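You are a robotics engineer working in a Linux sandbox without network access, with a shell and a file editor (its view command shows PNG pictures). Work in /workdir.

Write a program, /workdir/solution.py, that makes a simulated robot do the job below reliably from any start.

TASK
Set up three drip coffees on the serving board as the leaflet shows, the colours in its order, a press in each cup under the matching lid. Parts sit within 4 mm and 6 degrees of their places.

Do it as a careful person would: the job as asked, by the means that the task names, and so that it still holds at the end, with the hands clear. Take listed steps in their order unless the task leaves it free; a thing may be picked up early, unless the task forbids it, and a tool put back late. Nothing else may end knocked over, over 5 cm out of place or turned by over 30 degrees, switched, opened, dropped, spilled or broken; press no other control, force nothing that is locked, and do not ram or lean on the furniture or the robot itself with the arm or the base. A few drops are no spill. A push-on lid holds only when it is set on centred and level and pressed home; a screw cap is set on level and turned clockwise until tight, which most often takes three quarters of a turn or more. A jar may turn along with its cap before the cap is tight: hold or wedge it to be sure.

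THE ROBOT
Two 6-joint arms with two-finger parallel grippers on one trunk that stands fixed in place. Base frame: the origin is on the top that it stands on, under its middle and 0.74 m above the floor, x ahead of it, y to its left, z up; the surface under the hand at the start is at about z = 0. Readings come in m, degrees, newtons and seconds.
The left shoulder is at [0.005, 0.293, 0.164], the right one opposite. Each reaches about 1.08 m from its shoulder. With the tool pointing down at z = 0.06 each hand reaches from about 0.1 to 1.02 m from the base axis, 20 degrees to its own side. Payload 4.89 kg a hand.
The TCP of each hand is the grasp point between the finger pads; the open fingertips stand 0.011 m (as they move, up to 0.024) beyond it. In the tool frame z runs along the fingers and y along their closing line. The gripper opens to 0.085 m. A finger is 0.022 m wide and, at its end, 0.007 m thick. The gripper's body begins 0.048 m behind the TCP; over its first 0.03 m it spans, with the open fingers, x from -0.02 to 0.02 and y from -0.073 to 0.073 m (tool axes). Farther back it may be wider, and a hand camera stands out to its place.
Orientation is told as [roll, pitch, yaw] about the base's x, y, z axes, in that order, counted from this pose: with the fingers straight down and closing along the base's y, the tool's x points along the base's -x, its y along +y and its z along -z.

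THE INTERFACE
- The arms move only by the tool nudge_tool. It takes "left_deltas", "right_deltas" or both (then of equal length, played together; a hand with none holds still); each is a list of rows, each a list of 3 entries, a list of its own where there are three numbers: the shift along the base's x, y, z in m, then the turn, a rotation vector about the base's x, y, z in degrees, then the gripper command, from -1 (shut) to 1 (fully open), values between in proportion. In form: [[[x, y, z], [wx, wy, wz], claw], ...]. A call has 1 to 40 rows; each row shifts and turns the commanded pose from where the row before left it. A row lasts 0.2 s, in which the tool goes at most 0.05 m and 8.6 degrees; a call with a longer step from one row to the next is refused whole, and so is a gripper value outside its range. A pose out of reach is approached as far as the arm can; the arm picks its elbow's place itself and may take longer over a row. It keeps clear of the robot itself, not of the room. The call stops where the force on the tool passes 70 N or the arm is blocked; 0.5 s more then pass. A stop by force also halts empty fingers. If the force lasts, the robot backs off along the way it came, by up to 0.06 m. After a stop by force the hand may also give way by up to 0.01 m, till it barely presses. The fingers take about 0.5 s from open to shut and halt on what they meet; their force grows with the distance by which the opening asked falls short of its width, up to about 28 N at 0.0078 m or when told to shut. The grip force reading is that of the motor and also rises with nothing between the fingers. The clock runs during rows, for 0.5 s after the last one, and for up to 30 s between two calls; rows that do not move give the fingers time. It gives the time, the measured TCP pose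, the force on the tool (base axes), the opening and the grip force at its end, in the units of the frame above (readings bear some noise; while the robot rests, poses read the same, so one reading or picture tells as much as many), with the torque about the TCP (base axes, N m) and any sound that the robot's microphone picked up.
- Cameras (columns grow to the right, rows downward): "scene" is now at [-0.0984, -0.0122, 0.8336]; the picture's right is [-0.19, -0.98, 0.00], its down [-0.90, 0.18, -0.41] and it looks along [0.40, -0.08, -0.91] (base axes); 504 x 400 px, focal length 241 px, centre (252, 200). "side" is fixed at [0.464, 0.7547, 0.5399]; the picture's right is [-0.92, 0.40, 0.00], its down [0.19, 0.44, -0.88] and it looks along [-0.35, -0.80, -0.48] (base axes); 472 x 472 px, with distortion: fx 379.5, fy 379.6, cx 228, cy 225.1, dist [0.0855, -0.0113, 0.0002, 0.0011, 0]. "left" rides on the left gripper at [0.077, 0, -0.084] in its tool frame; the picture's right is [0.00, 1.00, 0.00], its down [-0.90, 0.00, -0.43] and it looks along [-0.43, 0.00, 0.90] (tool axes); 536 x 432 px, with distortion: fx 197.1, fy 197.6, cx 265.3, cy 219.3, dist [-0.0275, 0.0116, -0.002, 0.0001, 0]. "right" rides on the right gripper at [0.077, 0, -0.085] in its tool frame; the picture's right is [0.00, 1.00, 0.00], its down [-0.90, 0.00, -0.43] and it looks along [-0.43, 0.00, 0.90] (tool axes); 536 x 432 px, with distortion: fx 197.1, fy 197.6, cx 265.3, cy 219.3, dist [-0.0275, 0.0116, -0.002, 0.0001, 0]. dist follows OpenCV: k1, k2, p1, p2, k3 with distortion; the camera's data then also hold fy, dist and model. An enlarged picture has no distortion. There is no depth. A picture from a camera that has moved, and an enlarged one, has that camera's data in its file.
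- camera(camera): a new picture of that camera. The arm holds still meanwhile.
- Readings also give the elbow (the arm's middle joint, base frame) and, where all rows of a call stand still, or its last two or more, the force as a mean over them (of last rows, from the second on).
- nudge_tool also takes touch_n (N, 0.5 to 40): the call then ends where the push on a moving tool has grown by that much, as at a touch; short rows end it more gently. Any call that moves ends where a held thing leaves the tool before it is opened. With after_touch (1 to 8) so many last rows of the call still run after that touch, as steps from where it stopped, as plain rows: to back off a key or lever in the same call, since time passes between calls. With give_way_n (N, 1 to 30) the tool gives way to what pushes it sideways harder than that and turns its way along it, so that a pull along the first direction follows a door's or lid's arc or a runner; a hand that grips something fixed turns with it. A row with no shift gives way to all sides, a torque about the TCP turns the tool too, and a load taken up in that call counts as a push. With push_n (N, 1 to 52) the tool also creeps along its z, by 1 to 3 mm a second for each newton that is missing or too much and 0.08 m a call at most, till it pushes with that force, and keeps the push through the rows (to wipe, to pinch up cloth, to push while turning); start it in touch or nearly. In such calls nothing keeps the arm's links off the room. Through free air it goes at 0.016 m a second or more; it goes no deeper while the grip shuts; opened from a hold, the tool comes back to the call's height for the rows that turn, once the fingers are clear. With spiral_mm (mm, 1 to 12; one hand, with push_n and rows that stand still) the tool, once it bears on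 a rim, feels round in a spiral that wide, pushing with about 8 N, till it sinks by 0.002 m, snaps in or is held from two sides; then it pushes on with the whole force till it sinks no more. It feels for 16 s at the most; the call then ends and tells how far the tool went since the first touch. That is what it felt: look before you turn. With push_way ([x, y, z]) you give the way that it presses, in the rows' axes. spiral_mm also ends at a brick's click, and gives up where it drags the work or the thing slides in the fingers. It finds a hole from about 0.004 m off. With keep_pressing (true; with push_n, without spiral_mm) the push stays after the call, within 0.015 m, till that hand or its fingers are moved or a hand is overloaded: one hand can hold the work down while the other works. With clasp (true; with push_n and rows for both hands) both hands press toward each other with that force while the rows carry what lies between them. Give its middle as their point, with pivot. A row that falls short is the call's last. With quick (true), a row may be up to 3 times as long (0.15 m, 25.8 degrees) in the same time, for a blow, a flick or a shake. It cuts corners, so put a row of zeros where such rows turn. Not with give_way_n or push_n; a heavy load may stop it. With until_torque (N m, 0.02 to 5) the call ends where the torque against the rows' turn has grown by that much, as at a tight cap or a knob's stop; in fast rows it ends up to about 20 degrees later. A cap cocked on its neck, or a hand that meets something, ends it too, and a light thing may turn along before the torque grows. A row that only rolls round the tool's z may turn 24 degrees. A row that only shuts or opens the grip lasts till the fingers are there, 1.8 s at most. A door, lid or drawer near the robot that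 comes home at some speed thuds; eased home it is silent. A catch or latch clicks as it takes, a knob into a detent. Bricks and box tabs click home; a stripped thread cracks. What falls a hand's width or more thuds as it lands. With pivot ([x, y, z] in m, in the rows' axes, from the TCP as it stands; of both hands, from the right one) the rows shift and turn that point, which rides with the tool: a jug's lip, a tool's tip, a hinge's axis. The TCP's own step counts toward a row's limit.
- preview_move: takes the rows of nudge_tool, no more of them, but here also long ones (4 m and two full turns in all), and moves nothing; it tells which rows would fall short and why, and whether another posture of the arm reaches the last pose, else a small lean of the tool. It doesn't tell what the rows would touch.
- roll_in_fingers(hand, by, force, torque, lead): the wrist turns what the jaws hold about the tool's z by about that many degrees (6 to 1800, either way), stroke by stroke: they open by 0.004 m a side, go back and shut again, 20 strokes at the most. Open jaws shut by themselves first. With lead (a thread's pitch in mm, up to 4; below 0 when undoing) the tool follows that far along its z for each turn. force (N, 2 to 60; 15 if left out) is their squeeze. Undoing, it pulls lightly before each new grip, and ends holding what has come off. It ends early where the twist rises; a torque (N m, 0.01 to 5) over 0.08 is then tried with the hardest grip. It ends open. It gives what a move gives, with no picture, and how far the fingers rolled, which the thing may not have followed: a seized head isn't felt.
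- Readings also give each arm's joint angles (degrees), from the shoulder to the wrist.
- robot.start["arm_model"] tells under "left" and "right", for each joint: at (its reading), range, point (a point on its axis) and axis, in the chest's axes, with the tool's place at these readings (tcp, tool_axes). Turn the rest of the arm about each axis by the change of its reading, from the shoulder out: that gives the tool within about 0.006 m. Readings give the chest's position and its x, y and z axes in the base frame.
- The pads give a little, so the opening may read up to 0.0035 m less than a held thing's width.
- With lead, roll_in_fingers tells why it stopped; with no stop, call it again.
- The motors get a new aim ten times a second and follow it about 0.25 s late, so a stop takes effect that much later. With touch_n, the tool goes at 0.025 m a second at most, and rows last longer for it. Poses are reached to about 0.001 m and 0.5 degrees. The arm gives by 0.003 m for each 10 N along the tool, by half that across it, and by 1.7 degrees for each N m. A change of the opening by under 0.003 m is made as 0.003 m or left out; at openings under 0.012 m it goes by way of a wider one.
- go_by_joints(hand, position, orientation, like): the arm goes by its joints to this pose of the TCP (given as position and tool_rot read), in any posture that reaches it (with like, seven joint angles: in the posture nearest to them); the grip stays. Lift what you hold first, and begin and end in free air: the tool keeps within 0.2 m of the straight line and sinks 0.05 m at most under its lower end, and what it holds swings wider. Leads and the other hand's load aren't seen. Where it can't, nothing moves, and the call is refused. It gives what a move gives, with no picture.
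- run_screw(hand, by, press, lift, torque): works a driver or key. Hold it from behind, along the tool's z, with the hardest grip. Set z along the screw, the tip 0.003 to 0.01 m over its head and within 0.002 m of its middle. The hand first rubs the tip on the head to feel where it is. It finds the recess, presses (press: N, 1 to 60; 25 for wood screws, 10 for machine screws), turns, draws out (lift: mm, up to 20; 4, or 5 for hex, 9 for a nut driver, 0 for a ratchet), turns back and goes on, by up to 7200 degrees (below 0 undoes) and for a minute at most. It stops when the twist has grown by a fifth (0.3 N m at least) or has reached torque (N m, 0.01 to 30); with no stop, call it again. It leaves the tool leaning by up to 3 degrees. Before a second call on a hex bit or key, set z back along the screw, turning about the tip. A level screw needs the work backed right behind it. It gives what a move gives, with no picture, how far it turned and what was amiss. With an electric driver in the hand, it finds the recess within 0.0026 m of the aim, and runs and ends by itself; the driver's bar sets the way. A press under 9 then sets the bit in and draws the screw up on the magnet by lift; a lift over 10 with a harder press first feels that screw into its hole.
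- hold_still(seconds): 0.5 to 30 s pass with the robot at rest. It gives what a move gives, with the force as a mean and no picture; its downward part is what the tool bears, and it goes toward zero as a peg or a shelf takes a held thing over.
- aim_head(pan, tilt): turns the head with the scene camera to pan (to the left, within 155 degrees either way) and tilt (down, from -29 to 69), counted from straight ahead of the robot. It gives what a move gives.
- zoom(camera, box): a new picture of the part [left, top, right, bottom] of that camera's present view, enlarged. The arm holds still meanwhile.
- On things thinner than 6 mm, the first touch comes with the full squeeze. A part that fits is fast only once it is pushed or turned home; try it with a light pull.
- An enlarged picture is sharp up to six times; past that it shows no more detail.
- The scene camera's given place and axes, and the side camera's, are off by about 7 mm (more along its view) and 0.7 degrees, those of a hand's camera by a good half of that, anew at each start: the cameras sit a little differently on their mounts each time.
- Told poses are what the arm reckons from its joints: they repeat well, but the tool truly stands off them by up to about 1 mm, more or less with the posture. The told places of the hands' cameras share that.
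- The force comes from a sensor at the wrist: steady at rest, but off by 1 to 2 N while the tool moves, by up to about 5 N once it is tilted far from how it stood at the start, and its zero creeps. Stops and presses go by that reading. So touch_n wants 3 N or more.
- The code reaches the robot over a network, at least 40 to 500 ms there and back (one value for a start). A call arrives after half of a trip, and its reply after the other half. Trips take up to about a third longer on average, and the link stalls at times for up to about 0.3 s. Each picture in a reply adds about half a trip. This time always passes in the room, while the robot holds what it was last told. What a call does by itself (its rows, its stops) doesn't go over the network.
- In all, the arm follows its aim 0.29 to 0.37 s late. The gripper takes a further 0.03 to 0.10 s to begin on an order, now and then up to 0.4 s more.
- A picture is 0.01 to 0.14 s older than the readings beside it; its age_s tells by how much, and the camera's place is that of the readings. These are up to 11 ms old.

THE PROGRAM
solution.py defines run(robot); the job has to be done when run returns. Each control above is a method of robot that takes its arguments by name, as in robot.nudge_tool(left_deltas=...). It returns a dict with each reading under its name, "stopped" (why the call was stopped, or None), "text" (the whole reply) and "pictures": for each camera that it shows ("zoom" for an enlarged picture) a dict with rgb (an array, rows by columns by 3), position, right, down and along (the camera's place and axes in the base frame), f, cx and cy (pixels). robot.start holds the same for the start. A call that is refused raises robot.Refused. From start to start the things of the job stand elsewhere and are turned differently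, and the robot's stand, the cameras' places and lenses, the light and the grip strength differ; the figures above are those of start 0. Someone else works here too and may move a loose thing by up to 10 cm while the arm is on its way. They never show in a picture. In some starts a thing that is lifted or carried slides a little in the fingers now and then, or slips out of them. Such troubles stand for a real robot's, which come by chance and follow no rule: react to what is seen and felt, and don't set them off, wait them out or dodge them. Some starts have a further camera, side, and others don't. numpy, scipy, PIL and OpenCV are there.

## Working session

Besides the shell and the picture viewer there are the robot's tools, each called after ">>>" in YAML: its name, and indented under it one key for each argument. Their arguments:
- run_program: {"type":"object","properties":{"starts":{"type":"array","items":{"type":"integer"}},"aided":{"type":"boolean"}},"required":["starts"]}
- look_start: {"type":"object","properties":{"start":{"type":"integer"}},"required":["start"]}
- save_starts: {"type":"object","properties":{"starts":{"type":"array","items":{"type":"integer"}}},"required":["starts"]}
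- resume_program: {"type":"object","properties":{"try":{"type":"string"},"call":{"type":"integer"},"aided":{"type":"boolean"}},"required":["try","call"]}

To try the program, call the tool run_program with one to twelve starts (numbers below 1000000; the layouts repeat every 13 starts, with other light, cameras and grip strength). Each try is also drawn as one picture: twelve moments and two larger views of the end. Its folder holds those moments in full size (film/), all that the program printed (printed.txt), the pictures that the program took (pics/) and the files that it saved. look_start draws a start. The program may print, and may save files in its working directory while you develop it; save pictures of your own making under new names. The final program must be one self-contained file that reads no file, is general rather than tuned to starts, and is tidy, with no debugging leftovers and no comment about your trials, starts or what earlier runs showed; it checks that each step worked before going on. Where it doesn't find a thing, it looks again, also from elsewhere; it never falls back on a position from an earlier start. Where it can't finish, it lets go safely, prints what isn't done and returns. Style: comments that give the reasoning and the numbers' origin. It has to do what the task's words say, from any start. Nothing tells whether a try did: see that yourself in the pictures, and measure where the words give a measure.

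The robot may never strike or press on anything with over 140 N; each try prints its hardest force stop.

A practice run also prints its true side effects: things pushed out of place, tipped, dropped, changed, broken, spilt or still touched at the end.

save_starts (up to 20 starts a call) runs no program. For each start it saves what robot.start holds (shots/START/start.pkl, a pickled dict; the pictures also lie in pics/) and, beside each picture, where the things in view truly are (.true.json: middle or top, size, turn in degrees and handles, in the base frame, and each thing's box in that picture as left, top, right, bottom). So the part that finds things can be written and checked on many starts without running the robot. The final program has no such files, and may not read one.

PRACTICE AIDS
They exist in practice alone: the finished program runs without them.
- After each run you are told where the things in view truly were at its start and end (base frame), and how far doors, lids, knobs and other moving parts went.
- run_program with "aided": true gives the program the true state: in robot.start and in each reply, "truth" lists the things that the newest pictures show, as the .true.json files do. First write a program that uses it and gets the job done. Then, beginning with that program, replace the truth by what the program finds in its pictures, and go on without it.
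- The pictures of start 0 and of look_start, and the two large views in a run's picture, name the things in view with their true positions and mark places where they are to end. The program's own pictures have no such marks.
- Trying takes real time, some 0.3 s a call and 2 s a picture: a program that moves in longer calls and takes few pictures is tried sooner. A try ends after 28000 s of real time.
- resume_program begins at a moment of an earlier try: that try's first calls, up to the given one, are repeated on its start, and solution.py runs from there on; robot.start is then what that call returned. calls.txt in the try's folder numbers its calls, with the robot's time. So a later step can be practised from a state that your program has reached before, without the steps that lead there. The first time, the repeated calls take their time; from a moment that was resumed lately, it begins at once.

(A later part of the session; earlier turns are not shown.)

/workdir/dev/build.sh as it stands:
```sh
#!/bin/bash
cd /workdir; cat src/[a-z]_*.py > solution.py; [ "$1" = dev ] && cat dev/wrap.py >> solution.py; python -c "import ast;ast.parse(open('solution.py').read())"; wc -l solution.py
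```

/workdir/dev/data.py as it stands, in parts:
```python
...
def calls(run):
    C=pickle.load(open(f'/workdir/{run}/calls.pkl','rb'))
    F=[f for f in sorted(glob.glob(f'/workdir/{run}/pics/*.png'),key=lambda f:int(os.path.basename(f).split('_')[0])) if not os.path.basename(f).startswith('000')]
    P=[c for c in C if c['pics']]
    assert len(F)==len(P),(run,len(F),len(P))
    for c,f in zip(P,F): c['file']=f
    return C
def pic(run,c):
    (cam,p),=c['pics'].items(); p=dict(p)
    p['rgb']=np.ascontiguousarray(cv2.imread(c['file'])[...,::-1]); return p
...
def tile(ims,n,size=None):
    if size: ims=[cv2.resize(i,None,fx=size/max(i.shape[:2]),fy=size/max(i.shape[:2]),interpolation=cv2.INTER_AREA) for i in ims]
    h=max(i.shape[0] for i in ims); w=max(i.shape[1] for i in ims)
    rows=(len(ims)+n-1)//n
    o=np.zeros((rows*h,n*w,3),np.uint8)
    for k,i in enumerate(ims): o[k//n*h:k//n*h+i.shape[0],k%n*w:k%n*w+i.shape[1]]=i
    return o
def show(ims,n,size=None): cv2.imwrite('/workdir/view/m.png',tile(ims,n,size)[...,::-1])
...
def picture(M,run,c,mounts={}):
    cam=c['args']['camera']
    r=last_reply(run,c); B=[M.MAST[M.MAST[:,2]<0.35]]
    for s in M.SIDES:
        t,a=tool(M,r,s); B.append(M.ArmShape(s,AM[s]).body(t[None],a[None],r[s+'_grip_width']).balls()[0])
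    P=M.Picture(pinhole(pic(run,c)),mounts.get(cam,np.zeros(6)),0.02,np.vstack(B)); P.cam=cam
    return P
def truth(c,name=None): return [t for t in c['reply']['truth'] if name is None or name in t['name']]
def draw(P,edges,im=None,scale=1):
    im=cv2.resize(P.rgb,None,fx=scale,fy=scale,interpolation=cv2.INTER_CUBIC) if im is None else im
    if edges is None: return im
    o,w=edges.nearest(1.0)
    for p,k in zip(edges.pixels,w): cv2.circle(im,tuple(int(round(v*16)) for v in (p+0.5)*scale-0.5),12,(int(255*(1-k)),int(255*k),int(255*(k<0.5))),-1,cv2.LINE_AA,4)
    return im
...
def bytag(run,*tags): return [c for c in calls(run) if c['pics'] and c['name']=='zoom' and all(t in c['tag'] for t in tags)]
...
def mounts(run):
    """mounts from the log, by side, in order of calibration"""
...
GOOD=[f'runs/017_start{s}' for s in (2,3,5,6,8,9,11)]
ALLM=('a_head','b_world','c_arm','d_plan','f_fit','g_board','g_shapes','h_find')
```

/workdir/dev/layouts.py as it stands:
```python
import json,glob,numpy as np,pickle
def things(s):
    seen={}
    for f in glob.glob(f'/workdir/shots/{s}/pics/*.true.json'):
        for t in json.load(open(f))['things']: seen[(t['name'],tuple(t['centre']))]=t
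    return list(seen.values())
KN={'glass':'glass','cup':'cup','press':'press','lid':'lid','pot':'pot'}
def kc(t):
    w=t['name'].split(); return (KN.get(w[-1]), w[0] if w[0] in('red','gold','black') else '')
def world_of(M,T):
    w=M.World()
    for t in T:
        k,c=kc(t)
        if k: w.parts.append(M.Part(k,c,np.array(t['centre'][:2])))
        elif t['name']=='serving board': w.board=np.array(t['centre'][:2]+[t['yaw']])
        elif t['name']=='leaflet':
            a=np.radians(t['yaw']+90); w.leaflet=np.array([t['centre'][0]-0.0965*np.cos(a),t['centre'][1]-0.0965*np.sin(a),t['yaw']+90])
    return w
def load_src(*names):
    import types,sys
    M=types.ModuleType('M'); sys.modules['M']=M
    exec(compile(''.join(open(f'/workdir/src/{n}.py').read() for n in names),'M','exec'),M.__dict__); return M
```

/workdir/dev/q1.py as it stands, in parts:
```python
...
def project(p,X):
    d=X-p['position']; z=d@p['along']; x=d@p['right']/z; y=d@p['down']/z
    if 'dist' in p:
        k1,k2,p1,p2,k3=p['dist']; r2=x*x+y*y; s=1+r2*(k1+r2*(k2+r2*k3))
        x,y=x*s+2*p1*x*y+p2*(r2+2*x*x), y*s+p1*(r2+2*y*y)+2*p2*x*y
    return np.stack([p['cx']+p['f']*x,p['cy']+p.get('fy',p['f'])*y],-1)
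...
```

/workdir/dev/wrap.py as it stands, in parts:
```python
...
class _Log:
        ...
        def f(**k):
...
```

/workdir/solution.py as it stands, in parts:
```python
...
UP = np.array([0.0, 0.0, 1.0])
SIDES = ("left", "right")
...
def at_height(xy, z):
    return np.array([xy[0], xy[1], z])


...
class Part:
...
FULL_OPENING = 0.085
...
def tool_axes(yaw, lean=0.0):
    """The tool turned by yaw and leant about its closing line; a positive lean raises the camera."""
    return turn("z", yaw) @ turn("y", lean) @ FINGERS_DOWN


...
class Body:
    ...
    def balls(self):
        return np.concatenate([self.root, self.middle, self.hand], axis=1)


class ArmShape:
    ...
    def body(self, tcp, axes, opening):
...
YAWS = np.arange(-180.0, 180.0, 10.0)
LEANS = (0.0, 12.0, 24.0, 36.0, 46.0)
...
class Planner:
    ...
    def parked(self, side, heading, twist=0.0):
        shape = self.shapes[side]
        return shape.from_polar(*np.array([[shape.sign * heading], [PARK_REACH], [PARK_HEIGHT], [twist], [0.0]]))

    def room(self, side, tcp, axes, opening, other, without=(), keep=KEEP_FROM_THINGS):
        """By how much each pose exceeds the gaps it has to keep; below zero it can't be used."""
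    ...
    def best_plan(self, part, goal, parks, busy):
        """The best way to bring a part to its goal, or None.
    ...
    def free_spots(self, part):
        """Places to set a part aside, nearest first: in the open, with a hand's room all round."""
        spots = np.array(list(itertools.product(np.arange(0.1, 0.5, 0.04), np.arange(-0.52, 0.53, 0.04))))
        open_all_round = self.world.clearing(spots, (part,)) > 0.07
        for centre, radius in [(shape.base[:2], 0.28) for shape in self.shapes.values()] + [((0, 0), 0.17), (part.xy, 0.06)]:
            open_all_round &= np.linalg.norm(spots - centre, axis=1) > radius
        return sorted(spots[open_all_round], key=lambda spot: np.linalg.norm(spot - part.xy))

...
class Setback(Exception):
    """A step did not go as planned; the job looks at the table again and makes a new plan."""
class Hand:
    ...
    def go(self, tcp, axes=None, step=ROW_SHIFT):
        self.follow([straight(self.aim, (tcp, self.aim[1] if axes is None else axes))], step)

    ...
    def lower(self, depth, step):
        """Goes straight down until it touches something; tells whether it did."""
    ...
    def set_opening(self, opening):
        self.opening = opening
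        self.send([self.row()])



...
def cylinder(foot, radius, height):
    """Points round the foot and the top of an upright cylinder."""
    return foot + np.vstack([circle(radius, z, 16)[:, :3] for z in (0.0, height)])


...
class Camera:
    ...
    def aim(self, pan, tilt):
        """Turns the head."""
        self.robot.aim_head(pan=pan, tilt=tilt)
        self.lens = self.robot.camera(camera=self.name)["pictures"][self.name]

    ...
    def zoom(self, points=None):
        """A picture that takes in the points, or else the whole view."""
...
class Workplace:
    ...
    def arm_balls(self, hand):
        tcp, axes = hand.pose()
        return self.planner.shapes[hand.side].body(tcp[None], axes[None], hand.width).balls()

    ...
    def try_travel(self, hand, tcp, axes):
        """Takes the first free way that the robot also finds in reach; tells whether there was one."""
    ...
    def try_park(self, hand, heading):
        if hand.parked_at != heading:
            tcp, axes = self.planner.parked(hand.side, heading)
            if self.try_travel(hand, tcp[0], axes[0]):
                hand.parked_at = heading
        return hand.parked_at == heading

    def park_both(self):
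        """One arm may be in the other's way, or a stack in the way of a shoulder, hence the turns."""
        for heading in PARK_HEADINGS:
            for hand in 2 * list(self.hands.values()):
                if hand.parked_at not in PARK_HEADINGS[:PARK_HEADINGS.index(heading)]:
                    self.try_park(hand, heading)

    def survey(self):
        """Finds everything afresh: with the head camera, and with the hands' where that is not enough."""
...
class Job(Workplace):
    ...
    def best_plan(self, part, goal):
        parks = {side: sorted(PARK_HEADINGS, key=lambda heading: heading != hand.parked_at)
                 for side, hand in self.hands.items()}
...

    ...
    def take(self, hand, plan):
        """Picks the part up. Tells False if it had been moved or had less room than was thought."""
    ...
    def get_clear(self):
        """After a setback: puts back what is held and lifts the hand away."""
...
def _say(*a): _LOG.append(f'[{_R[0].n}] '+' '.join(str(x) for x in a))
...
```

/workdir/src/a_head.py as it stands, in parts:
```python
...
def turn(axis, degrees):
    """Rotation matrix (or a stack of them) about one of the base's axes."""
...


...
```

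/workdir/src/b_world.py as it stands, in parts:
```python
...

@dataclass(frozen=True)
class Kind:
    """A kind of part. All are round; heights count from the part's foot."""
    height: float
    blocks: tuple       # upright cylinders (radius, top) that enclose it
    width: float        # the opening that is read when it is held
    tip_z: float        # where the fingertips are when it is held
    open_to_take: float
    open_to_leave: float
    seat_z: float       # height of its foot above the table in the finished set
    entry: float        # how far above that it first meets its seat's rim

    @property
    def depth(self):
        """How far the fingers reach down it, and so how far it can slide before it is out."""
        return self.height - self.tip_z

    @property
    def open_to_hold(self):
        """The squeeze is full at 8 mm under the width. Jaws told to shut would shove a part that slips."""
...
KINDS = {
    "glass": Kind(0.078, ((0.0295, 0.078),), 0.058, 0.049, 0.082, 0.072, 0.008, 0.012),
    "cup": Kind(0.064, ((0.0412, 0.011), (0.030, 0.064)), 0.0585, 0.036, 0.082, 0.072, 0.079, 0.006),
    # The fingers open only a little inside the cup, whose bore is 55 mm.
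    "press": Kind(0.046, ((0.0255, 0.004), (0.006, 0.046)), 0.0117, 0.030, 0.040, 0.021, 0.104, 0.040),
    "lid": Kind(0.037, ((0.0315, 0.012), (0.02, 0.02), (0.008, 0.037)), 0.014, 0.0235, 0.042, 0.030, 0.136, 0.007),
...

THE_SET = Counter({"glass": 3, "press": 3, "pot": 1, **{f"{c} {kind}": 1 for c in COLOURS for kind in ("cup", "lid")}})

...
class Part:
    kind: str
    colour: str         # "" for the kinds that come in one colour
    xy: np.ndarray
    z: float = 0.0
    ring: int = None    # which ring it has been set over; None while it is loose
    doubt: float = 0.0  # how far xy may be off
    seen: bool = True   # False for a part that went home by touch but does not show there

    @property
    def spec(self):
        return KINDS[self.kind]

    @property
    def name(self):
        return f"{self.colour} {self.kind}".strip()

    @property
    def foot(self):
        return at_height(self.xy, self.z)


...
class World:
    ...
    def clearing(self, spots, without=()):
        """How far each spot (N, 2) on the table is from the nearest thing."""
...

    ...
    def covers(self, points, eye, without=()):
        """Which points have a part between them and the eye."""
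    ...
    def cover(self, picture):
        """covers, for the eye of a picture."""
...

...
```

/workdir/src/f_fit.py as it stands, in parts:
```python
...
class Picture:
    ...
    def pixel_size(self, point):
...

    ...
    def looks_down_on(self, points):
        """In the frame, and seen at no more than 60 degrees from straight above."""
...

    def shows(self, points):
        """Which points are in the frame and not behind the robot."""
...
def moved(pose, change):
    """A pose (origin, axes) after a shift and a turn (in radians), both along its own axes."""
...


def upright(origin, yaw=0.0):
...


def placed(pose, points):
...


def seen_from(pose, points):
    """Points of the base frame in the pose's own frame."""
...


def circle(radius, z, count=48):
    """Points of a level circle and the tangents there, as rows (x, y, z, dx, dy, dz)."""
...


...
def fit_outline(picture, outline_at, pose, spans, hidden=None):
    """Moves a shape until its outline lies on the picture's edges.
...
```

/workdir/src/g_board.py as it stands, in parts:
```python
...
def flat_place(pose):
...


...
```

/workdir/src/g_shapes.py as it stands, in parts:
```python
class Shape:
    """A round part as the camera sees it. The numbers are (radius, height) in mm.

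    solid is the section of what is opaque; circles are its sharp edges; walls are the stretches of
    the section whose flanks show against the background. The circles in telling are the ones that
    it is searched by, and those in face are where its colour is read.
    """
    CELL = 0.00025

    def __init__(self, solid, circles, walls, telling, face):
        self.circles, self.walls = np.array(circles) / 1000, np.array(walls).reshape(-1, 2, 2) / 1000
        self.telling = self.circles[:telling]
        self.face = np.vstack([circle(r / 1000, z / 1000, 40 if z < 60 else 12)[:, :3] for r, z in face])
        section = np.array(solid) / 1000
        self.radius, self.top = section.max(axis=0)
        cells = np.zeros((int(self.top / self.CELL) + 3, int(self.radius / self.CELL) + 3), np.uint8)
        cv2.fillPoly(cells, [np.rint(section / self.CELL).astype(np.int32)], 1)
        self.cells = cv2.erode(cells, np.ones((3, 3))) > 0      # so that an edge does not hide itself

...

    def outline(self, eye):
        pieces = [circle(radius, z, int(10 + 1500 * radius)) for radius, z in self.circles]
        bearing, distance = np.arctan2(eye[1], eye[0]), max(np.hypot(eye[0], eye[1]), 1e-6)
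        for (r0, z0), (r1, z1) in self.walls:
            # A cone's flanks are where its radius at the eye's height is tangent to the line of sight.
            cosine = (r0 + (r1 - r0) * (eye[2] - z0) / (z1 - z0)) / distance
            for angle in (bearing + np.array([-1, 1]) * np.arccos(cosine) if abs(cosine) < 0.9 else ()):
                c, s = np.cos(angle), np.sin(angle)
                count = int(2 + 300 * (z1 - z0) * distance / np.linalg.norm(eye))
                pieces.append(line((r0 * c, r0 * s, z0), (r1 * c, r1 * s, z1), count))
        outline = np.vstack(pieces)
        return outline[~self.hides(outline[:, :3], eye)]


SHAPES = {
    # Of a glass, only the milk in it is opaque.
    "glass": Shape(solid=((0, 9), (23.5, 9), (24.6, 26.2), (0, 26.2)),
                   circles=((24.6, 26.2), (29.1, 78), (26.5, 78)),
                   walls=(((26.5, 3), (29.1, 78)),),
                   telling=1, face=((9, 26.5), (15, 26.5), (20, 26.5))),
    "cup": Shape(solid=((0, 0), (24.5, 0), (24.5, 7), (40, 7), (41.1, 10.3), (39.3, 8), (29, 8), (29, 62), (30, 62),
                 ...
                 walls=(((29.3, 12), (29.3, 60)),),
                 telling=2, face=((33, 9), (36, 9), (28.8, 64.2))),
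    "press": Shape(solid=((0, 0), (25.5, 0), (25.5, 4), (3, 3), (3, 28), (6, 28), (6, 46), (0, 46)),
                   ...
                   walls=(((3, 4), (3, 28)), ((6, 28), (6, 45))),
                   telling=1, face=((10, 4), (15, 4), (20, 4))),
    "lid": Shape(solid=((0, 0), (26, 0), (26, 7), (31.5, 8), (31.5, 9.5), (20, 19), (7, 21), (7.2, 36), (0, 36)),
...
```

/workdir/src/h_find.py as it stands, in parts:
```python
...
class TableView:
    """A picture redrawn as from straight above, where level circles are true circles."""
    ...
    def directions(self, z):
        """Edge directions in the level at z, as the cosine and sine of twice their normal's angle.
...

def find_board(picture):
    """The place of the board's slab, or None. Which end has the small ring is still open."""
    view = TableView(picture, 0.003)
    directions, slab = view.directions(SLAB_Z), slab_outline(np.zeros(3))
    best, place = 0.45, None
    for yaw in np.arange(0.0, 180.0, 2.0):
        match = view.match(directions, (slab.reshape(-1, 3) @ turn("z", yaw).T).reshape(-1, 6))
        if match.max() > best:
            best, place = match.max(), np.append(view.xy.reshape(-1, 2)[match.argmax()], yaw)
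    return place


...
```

View /workdir/view/m.png

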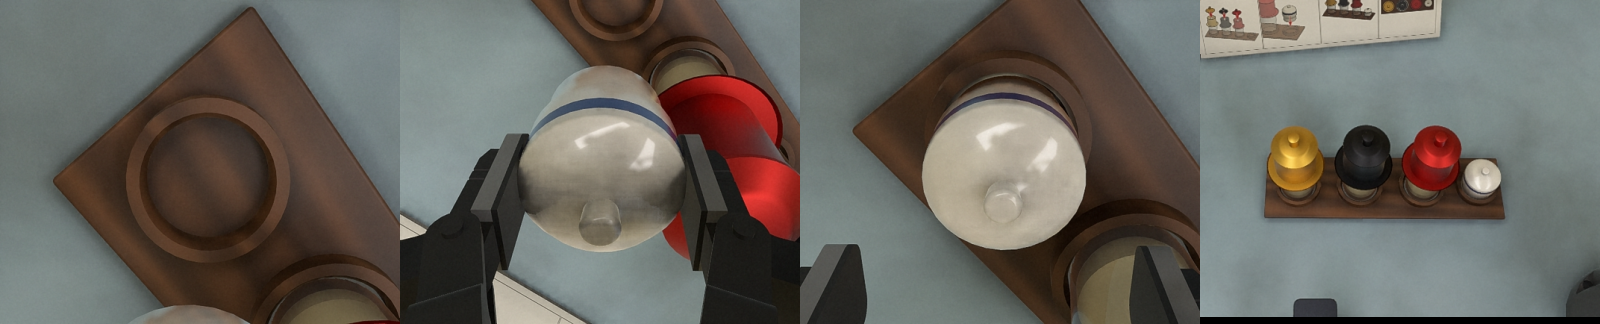

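```bash
cd /workdir && cp -r src /workdir/dev/src_v21 && cat > dev/topple.py <<'E'


# ---- development only: lay parts on their sides, to practise standing them up
def _topple(job,part,rng):
    global LEANS
    keep=LEANS; LEANS=(36.0,46.0)
    try:
        spots=job.planner.free_spots(part); rng.shuffle(spots)
        for spot in spots[:12]:
            plan=job.best_plan(part,Part(part.kind,part.colour,spot))
            if not plan: continue
            hand=job.hands[plan.side]
            other=job.planner.shapes[job.other(hand).side].body(*job.planner.parked(job.other(hand).side,plan.park),FULL_OPENING).balls()
            ax=tool_axes(YAWS,-42.0); z=0.052
            ok=np.min([job.planner.room(plan.side,np.tile(at_height(spot,z+r),(len(YAWS),1)),ax,0.08,other,[part]) for r in (0,0.05,0.1,0.2)],0)>0.002
            if ok.any(): break
        else: return False
    finally: LEANS=keep
    job.busy=plan.side; job.plan=plan
    if not job.try_park(job.other(hand),plan.park): job.park_both(); job.try_park(job.other(hand),plan.park)
    if not job.take(hand,plan): return False
    for i in rng.permutation(np.flatnonzero(ok)):
        if job.try_travel(hand,at_height(spot,0.25),ax[i]): break
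    else: raise Setback('no topple way')
    hand.go(at_height(spot,0.09)); hand.lower(0.09-z,0.005)
    hand.load=None; hand.set_opening(0.085); hand.go(hand.aim[0]+0.15*UP)
    job.world.parts.remove(part); job.world.parts+= [Part('glass','',spot+d) for d in ([0,0],[.04,0],[-.04,0],[0,.04],[0,-.04])]
    job.plan=None; _say('TOPPLED',part.name,spot,YAWS[i]); return True
def _prepare(job,names,seed):
    rng=np.random.default_rng(seed); job.survey(); real=list(job.world.parts); done=[]
    for kind in names:
        for part in rng.permutation([p for p in real if p.kind==kind]):
            try:
                if part in job.world.parts and _topple(job,part,rng): done.append(job.world.parts[-5].xy); break
            except Setback:
                job.get_clear(); break
    return done
E
cat > dev/collect.py <<'E'
def _run(robot):
    job=Job(robot); spots=_prepare(job,('glass','cup','press','lid','pot'),int(abs(robot.start['left_position'][0])*1e4))
    for spot in spots:
        for lean in (-30.0,55.0):
            for side in SIDES if spot[1]>0 else SIDES[::-1]:
                hand=job.hands[side]; job.try_park(job.other(hand),120.0)
                ax=tool_axes(YAWS,lean); tcp=at_height(spot,0.17)
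                ok=job.planner.room(side,np.tile(tcp,(len(YAWS),1)),ax,0.085,job.arm_balls(job.other(hand)))>0.005
                if any(job.try_travel(hand,tcp,ax[i]) for i in np.random.permutation(np.flatnonzero(ok))[:4]):
                    def close_look(): job.cameras[side].zoom(cylinder(at_height(spot,0),0.09,0.07))
                    close_look(); break
    job.survey()
E
dev/build.sh dev && cat dev/topple.py dev/collect.py >> solution.py
```

```text
1736 solution.py
```

>>> run_program:
  starts: [7,10,3]
  aided: true

```text
start 7: the program ran to its end; ended at 430 s after 240 calls; force stops 0; side effects: none; picture: runs/023_start7/film.png
truly, at the start (base frame, m): serving board middle [0.2, 0.004, 0.01], turned 99.0 degrees; coffee glass middle [0.0, 0.164, 0.039], turned -37.0 degrees; gold phin cup middle [0.5, 0.138, 0.032], turned -87.0 degrees; phin press middle [0.326, -0.308, 0.023], turned 148.0 degrees; gold phin lid middle [0.19, -0.519, 0.019], turned 65.0 degrees; coffee glass middle [0.477, 0.4, 0.039], turned 51.0 degrees; black phin cup middle [0.304, 0.333, 0.032], turned -63.0 degrees; phin press middle [0.327, -0.467, 0.023], turned 132.0 degrees; black phin lid middle [0.049, -0.192, 0.019], turned -47.0 degrees; coffee glass middle [0.337, 0.191, 0.039], turned 132.0 degrees; red phin cup middle [0.48, -0.004, 0.032], turned 32.0 degrees; phin press middle [0.23, -0.34, 0.023], turned -10.0 degrees; red phin lid middle [0.362, -0.2, 0.019], turned -1.0 degrees; sugar pot middle [0.468, -0.242, 0.031], turned 46.0 degrees; leaflet middle [0.667, -0.076, 0.133], turned -90.0 degrees
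truly, at the end (base frame, m): serving board middle [0.2, 0.004, 0.01], turned 99.0 degrees; coffee glass middle [0.0, 0.164, 0.039], turned -37.0 degrees; gold phin cup middle [0.5, 0.138, 0.032], turned -87.0 degrees; phin press middle [0.326, -0.308, 0.023], turned 148.0 degrees; gold phin lid middle [0.19, -0.519, 0.019], turned 65.0 degrees; coffee glass middle [0.323, -0.048, 0.028], turned -24.0 degrees; black phin cup middle [0.47, -0.364, 0.035], turned 148.0 degrees; phin press middle [0.442, 0.412, 0.015], turned 7.0 degrees; black phin lid middle [0.418, -0.435, 0.019], turned -28.0 degrees; coffee glass middle [0.337, 0.191, 0.039], turned 132.0 degrees; red phin cup middle [0.48, -0.004, 0.032], turned 32.0 degrees; phin press middle [0.23, -0.34, 0.023], turned -10.0 degrees; red phin lid middle [0.362, -0.2, 0.019], turned -1.0 degrees; sugar pot middle [0.363, 0.466, 0.026], turned -2.0 degrees
real 419

start 10: the program ran to its end; ended at 432 s after 231 calls; force stops 0; side effects: none; picture: runs/023_start10/film.png
truly, at the start (base frame, m): serving board middle [0.287, -0.025, 0.01], turned -99.0 degrees; coffee glass middle [0.202, 0.275, 0.039], turned -135.0 degrees; gold phin cup middle [0.143, 0.081, 0.032], turned 97.0 degrees; phin press middle [0.048, -0.104, 0.023], turned 118.0 degrees; gold phin lid middle [0.468, -0.06, 0.019], turned 107.0 degrees; coffee glass middle [0.222, 0.411, 0.039], turned 81.0 degrees; black phin cup middle [0.343, 0.264, 0.032], turned 44.0 degrees; phin press middle [0.421, -0.459, 0.023], turned 170.0 degrees; black phin lid middle [0.384, -0.305, 0.019], turned -39.0 degrees; coffee glass middle [0.486, 0.395, 0.039], turned -57.0 degrees; red phin cup middle [0.44, 0.119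, 0.032], turned -28.0 degrees; phin press middle [0.06, -0.266, 0.023], turned -33.0 degrees; red phin lid middle [0.197, -0.474, 0.019], turned 162.0 degrees; sugar pot middle [0.424, -0.177, 0.031], turned 153.0 degrees; leaflet middle [0.649, 0.021, 0.133], turned -93.0 degrees
truly, at the end (base frame, m): serving board middle [0.287, -0.025, 0.01], turned -99.0 degrees; coffee glass middle [0.333, 0.409, 0.029], turned 45.0 degrees; gold phin cup middle [0.143, 0.081, 0.032], turned 97.0 degrees; phin press middle [0.048, -0.104, 0.023], turned 118.0 degrees; gold phin lid middle [0.468, -0.06, 0.019], turned 107.0 degrees; coffee glass middle [0.222, 0.411, 0.039], turned 81.0 degrees; black phin cup middle [0.42, 0.499, 0.035], turned -89.0 degrees; phin press middle [0.421, -0.459, 0.023], turned 170.0 degrees; black phin lid middle [0.425, -0.361, 0.019], turned -172.0 degrees; coffee glass middle [0.486, 0.395, 0.039], turned -57.0 degrees; red phin cup middle [0.44, 0.119, 0.032], turned -28.0 degrees; phin press middle [0.435, 0.213, 0.015], turned -64.0 degrees; red phin lid middle [0.197, -0.474, 0.019], turned 162.0 degrees; sugar pot middle [0.327, -0.492, 0.026], turned 145.0 degrees
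real 408

start 3: the program ran to its end; ended at 414 s after 240 calls; force stops 0; side effects: none; picture: runs/023_start3/film.png
truly, at the start (base frame, m): serving board middle [0.252, -0.149, 0.01], turned -94.0 degrees; coffee glass middle [0.209, 0.093, 0.039], turned -89.0 degrees; gold phin cup middle [0.315, 0.103, 0.032], turned -75.0 degrees; phin press middle [0.291, -0.406, 0.023], turned 91.0 degrees; gold phin lid middle [0.004, -0.221, 0.019], turned -110.0 degrees; coffee glass middle [0.176, 0.257, 0.039], turned 91.0 degrees; black phin cup middle [0.463, 0.275, 0.032], turned 96.0 degrees; phin press middle [0.111, -0.236, 0.023], turned -40.0 degrees; black phin lid middle [0.466, -0.408, 0.019], turned -22.0 degrees; coffee glass middle [0.311, 0.379, 0.039], turned -173.0 degrees; red phin cup middle [0.423, -0.034, 0.032], turned 23.0 degrees; phin press middle [0.179, -0.492, 0.023], turned 160.0 degrees; red phin lid middle [0.254, -0.593, 0.019], turned -15.0 degrees; sugar pot middle [0.426, -0.26, 0.031], turned 56.0 degrees; leaflet middle [0.64, -0.088, 0.133], turned -89.0 degrees
truly, at the end (base frame, m): serving board middle [0.252, -0.149, 0.01], turned -94.0 degrees; coffee glass middle [0.209, 0.093, 0.039], turned -89.0 degrees; gold phin cup middle [0.315, 0.103, 0.032], turned -75.0 degrees; phin press middle [0.291, -0.406, 0.023], turned 91.0 degrees; gold phin lid middle [0.004, -0.221, 0.019], turned -110.0 degrees; coffee glass middle [0.466, 0.45, 0.029], turned 140.0 degrees; black phin cup middle [0.345, 0.305, 0.035], turned 117.0 degrees; phin press middle [0.111, -0.236, 0.023], turned -40.0 degrees; black phin lid middle [0.466, -0.408, 0.019], turned -22.0 degrees; coffee glass middle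 [0.311, 0.379, 0.039], turned -173.0 degrees; red phin cup middle [0.423, -0.034, 0.032], turned 23.0 degrees; phin press middle [0.338, -0.525, 0.015], turned -128.0 degrees; red phin lid middle [0.348, -0.105, 0.019], turned 165.0 degrees; sugar pot middle [0.415, -0.316, 0.027], turned 161.0 degrees
real 394
```

```bash
cd /workdir && export OMP_NUM_THREADS=1 && python - <<'E'
import sys; sys.path.insert(0,'dev')
from data import *
ims=[]
for s in (7,10,3):
    run=f'runs/023_start{s}'
    Z=bytag(run,'close_look'); ims+=[pic(run,c)['rgb'] for c in Z]
    print(len(Z),[l[:80] for l in open(run+'/log.txt') if 'SETBACK' in l])
    T={(t['name'],tuple(t['centre']),t['tilt'],t['yaw']) for c in Z for t in truth(c) if t['tilt']>2 and 'leaf' not in t['name']}
    for t in sorted(T): print('  ',t)
print([t for t in truth(Z[0]) if t['tilt']>2][0])
show(ims,8,215)
E
```

```text
10 []
   ('black phin cup', (0.47, -0.364, 0.035), 101, 148.0)
   ('coffee glass', (0.323, -0.048, 0.028), 86, -24.0)
   ('phin press', (0.442, 0.412, 0.015), 114, 7.0)
   ('sugar pot', (0.363, 0.466, 0.026), 90, -2.0)
10 []
   ('black phin cup', (0.42, 0.499, 0.035), 101, -89.0)
   ('coffee glass', (0.333, 0.409, 0.029), 87, 45.0)
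   ('phin press', (0.435, 0.213, 0.015), 114, -64.0)
   ('sugar pot', (0.327, -0.492, 0.026), 90, 145.0)
10 []
   ('black phin cup', (0.345, 0.305, 0.035), 101, 117.0)
   ('coffee glass', (0.466, 0.45, 0.029), 87, 140.0)
   ('phin press', (0.338, -0.525, 0.015), 114, -128.0)
   ('sugar pot', (0.415, -0.316, 0.027), 82, 161.0)
{'name': 'coffee glass', 'centre': [0.466, 0.45, 0.029], 'size': [0.059, 0.059, 0.078], 'yaw': 140.0, 'tilt': 87, 'foot_top_z': [-0.004, 0.061]}
```

View /workdir/view/m.png

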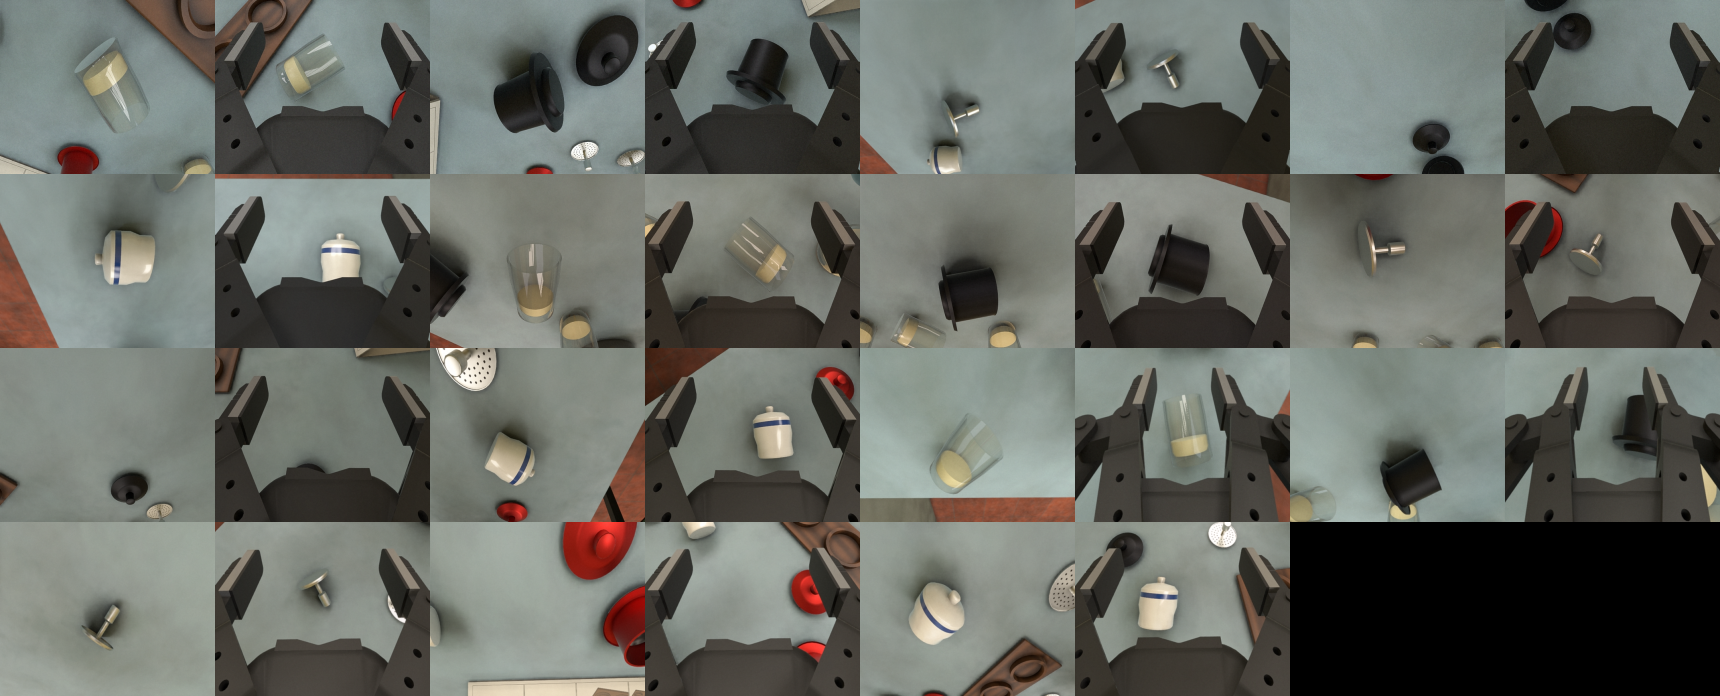

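```bash
cd /workdir && python - <<'E'
import re
def sub(f,a,b,n=1):
    s=open(f'src/{f}.py').read(); assert s.count(a)>=1,(f,a); 
    if n==1: assert s.count(a)==1,(f,a,s.count(a))
    open(f'src/{f}.py','w').write(s.replace(a,b))

sub('b_world','''THE_SET = Counter(''','''
@dataclass(frozen=True)
class FallenKind(Kind):
    """A kind of part as it lies after a fall. Its foot is then the spot under where it is held."""
    hold: float         # how far along its axis that is
    axis_z: float       # the axis's height there
    droop: float        # by how much its top end points downward


def fallen(width, hold, axis_z, droop):
    """One block encloses them all: a glass's foot is the farthest out, a cup's flange the highest."""
    return FallenKind(0.083, ((0.07, 0.083),), width, axis_z - 0.012, 0.082, width + 0.016, 0.0, 0.0, hold, axis_z, droop)


# A press is held across its disc. A lid is not listed: it is so flat that it rocks back onto its rim.
FALLEN = {"glass": fallen(0.058, 0.060, 0.030, -3.0), "cup": fallen(0.0585, 0.048, 0.032, 11.0),
          "press": fallen(0.051, 0.002, 0.024, 24.0), "pot": fallen(0.0515, 0.038, 0.027, -3.0)}

THE_SET = Counter(''')
sub('b_world','''but does not show there

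    @property
    def spec(self):
        return KINDS[self.kind]
''','''but does not show there
    lying: float = None  # the yaw that a fallen part's top end points to; None while it stands

    @property
    def spec(self):
        return (KINDS if self.lying is None else FALLEN)[self.kind]
''')

sub('g_shapes','''it is searched by, and those in face are where its colour is read.
    """''','''it is searched by, and those in face are where its colour is read. Those in underside show only
    when it has fallen over.
    """''')
sub('g_shapes','''walls, telling, face):
''','''walls, telling, face, underside=()):
''')
sub('g_shapes','''        self.telling = self.circles[:telling]
''','''        self.telling, self.underside = self.circles[:telling], np.array(underside) / 1000
''')
sub('g_shapes','''    def outline(self, eye):
        pieces = [circle(radius, z, int(10 + 1500 * radius)) for radius, z in self.circles]
''','''    def outline(self, eye, more_circles=()):
        pieces = [circle(radius, z, int(10 + 1500 * radius)) for radius, z in (*self.circles, *more_circles)]
''')
sub('g_shapes','''face=((9, 26.5), (15, 26.5), (20, 26.5))),''','''face=((9, 26.5), (15, 26.5), (20, 26.5)), underside=((23.5, 9), (26.4, 0))),''')
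sub('g_shapes','''face=((33, 9), (36, 9), (28.8, 64.2))),''','''face=((33, 9), (36, 9), (28.8, 64.2)), underside=((24.5, 0), (40, 7))),''')
sub('g_shapes','''face=((10, 4), (15, 4), (20, 4))),''','''face=((10, 4), (15, 4), (20, 4)), underside=((25.5, 0), (6, 28))),''')
s=open('src/g_shapes.py').read()
s+='''

def fallen_outline(kind):
    """The outline of a part on its side, in a frame at its foot with x toward its top end."""
    spec, shape = FALLEN[kind], SHAPES[kind]
    axes = turn("y", 90 + spec.droop)
    pose = spec.axis_z * UP - spec.hold * axes[:, 2], axes

    def outline(eye):
        rows = shape.outline(seen_from(pose, eye), shape.underside)
        return np.hstack([placed(pose, rows[:, :3]), rows[:, 3:] @ axes.T])

    return outline
'''
open('src/g_shapes.py','w').write(s)

sub('h_find','''def find_board(picture):''','''def find_fallen(picture, world, kind):
    """The best fit of a part on its side, at the spots with edges that no known thing accounts for; or None."""
    view, spec = TableView(picture, 0.003), FALLEN[kind]
    spots = view.xy.reshape(-1, 2)
    points = np.pad(spots, ((0, 0), (0, 1)), constant_values=spec.axis_z)
    unknown = (world.clearing(spots) > 0.008) & ~world.covers(points, picture.position) & picture.shows(points)
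    cosine, sine = np.array(view.directions(spec.axis_z)) * unknown.reshape(view.xy.shape[:2])
    # Edges that run every way within a part's radius; a single straight one, like the table's, cancels out.
    every_way, *one_way = (cv2.GaussianBlur(grid, (0, 0), 7) for grid in (np.hypot(cosine, sine), cosine, sine))
    clutter = every_way - np.hypot(*one_way)
    peaks = (clutter == ndimage.maximum_filter(clutter, 15)) & (clutter > 0.05)
    fits = []
    for xy, yaw in itertools.product(view.xy[peaks][np.argsort(-clutter[peaks])[:3]], range(0, 360, 30)):
        start = moved(upright(at_height(xy, 0), yaw), np.array([spec.hold - KINDS[kind].height / 2, 0, 0, 0, 0, 0]))
        fits.append(fit_outline(picture, fallen_outline(kind), start, (0.025, 0.025, 0, 0, 0, 0.27), world.cover(picture)))
    return max((fit for fit in fits if fit.share_seen > 0.7), key=lambda fit: fit.support, default=None)


def find_board(picture):''')
E
cat > dev/t_fall.py <<'E'
import sys,time; sys.path.insert(0,'/workdir/dev')
from data import *
from layouts import world_of
from multiprocessing import Pool
M=load_src(*ALLM)
def scene(run,Z):
    T={}
    for c in Z:
        for t in truth(c): T[(t['name'],tuple(np.round(t['centre'],2)))]=t
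    return list(T.values())
def one(a):
    run,n,kind=a
    Z=bytag(run,'look_for_parts'); last=max(c['n'] for c in bytag(run,'close_look')); Z=[c for c in Z if c['n']>last]
    T=scene(run,Z); c=[c for c in calls(run) if c['n']==n][0]
    tgt=[t for t in T if kc(t)[0]==kind and t['tilt']>45][0]
    W=world_of(M,[t for t in T if t is not tgt and not(kc(t)[0] and t['tilt']>45)])
    for t in T:
        if kc(t)[0] and t['tilt']>45 and t is not tgt: W.parts.append(M.Part('cup','',np.array(t['centre'][:2])))
    P=picture(M,run,c,mounts(run)); ctr=np.array(tgt['centre'])
    vis=bool(P.shows(M.cylinder(ctr*[1,1,0],0.04,0.06)).mean()>0.9 and P.looks_down_on(ctr))
    t0=time.time(); f=M.find_fallen(P,W,kind); dt=time.time()-t0
    if f is None: return run,n,P.cam,kind,vis,0,9,0,dt,None
    sp=M.FALLEN[kind]; mid=M.placed(f.pose,np.array([(M.KINDS[kind].height/2-sp.hold)*np.cos(np.radians(sp.droop)),0,0]))
    err=np.linalg.norm(mid[:2]-ctr[:2]); im=None
    if f.edges is not None:
        im=draw(P,f.edges,scale=2); u,v=(P.project(M.at_height(mid,0.03))*2).astype(int); r=int(0.07/P.pixel_size(mid)*2)
        im=cv2.resize(cv2.getRectSubPix(im,(2*r,2*r),(float(u),float(v))),(200,200),interpolation=cv2.INTER_AREA)
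    return run,n,P.cam,kind,vis,f.support,err,M.flat_place(f.pose)[2],dt,im
if __name__=='__main__':
    jobs=[]
    for run in sys.argv[1].split(','):
        run='runs/'+run
        last=max(c['n'] for c in bytag(run,'close_look'))
        Z=bytag(run,'close_look')+[c for c in bytag(run,'look_for_parts') if c['n']>last]
        jobs+=[(run,c['n'],k) for k in sys.argv[2].split(',') for c in Z]
    with Pool(2) as p: R=p.map(one,jobs,4)
    pickle.dump(R,open('/workdir/dev/fall.pkl','wb'))
    for run,kind in dict.fromkeys((r[0],r[3]) for r in R):
        Q=[r for r in R if r[0]==run and r[3]==kind]
        print(run[5:],kind,'time',round(sum(r[8] for r in Q)),'TRUE',' '.join(f'{r[2][0]}{r[5]:.2f}/{r[6]*1000:.0f}/{r[7]:.0f}' for r in Q if r[6]<0.03),
              '| missed',sum(r[4] and r[6]>=0.03 for r in Q),'| FALSE',[round(float(x),2) for x in sorted((r[5] for r in Q if r[6]>=0.03),reverse=True)[:3]])
    show([r[9] for r in R if r[6]<0.03][:40]+[r[9] for r in sorted(R,key=lambda r:-r[5]) if r[6]>=0.03][:8],8)
E
export OMP_NUM_THREADS=1 OPENBLAS_NUM_THREADS=1; time python dev/t_fall.py 023_start7 glass,cup,press,pot
```

```text
023_start7 glass time 69 TRUE r0.41/2/72 s0.55/19/71 s0.51/19/71 l0.33/29/-172 l0.39/4/72 r0.47/7/73 r0.46/6/73 r0.47/4/74 | missed 6 | FALSE [0.47, 0.45, 0.45]
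023_start7 cup time 71 TRUE r0.61/5/57 r0.45/3/58 s0.61/22/56 r0.65/8/58 r0.65/8/58 r0.55/8/59 r0.62/3/58 r0.61/3/58 | missed 0 | FALSE [0.53, 0.39, 0.38]
023_start7 press time 46 TRUE l0.53/1/-92 l0.58/0/-91 s0.60/22/-88 s0.53/23/-92 l0.47/3/-95 l0.53/1/-92 l0.47/3/-96 l0.52/2/-92 l0.48/3/-91 r0.44/19/70 | missed 0 | FALSE [0.79, 0.76, 0.52]
023_start7 pot time 55 TRUE l0.52/4/83 l0.36/3/87 l0.48/3/88 s0.71/22/90 s0.67/22/89 l0.60/1/89 l0.57/2/88 l0.58/5/92 l0.59/5/92 | missed 1 | FALSE [0.62, 0.47, 0.45]
real	2m3.598s
user	3m52.457s
sys	0m8.519s
```

View /workdir/view/m.png

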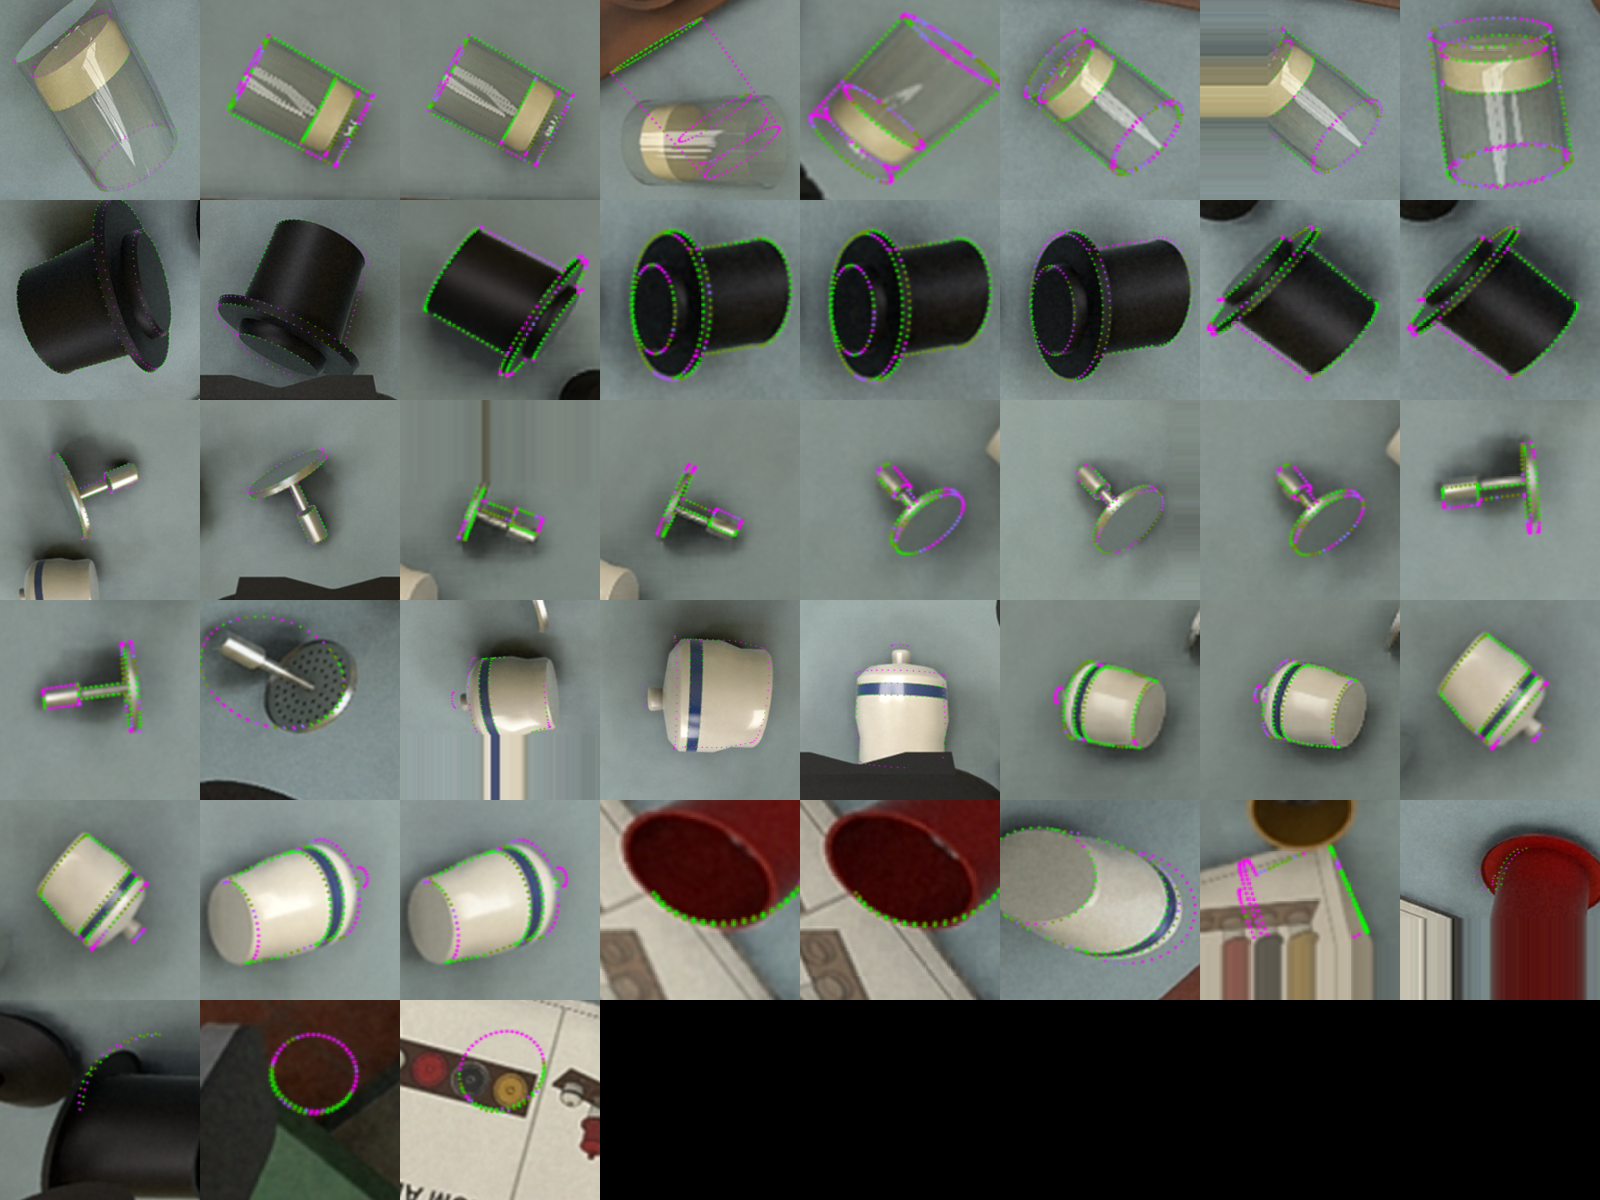

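```bash
cd /workdir && export OMP_NUM_THREADS=1 OPENBLAS_NUM_THREADS=1 && python - <<'E'
import sys; sys.path.insert(0,'dev')
from data import *
M=load_src(*ALLM)
ims=[]
for run,i,kind in (('runs/023_start7',8,'pot'),('runs/023_start10',9,'pot'),('runs/023_start3',9,'pot'),('runs/023_start7',0,'glass'),('runs/023_start10',0,'glass'),('runs/023_start3',1,'glass')):
    c=bytag(run,'close_look')[i]; P=picture(M,run,c,mounts(run)); t=[t for t in truth(c) if kc(t)[0]==kind and t['tilt']>45][0]
    ctr=np.array(t['centre']); S=M.SHAPES[kind]; h=M.KINDS[kind].height
    ol=lambda e:S.outline(e,S.underside)
    best=None
    for az in range(0,360,10):
        A=M.turn('z',az)@M.turn('y',t['tilt']); f=M.fit_outline(P,ol,(ctr-h/2*A[:,2],A),(0.001,0.002,0.002,0.1,0,0))
        if best is None or f.support>best.support: best=f
    print(run,kind,t['tilt'],round(best.support,2),(M.placed(best.pose,h/2*M.UP)-ctr).round(4))
    im=draw(P,best.edges,scale=3); u,v=(P.project(ctr)*3); r=int(0.055/P.pixel_size(ctr)*3)
    ims.append(cv2.resize(cv2.getRectSubPix(im,(2*r,2*r),(float(u),float(v))),(450,450),interpolation=cv2.INTER_AREA))
show(ims,3)
E
```

```text
runs/023_start7 pot 90 0.45 [-0.0007  0.0017  0.0009]
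runs/023_start10 pot 90 0.46 [ 0.0007 -0.0017  0.0006]
runs/023_start3 pot 82 0.44 [-0.0011 -0.0034  0.0018]
runs/023_start7 glass 86 0.4 [0.0008 0.0025 0.0006]
runs/023_start10 glass 87 0.52 [-0.0009  0.0009 -0.0002]
runs/023_start3 glass 87 0.32 [-0.0001  0.0011  0.0009]
```

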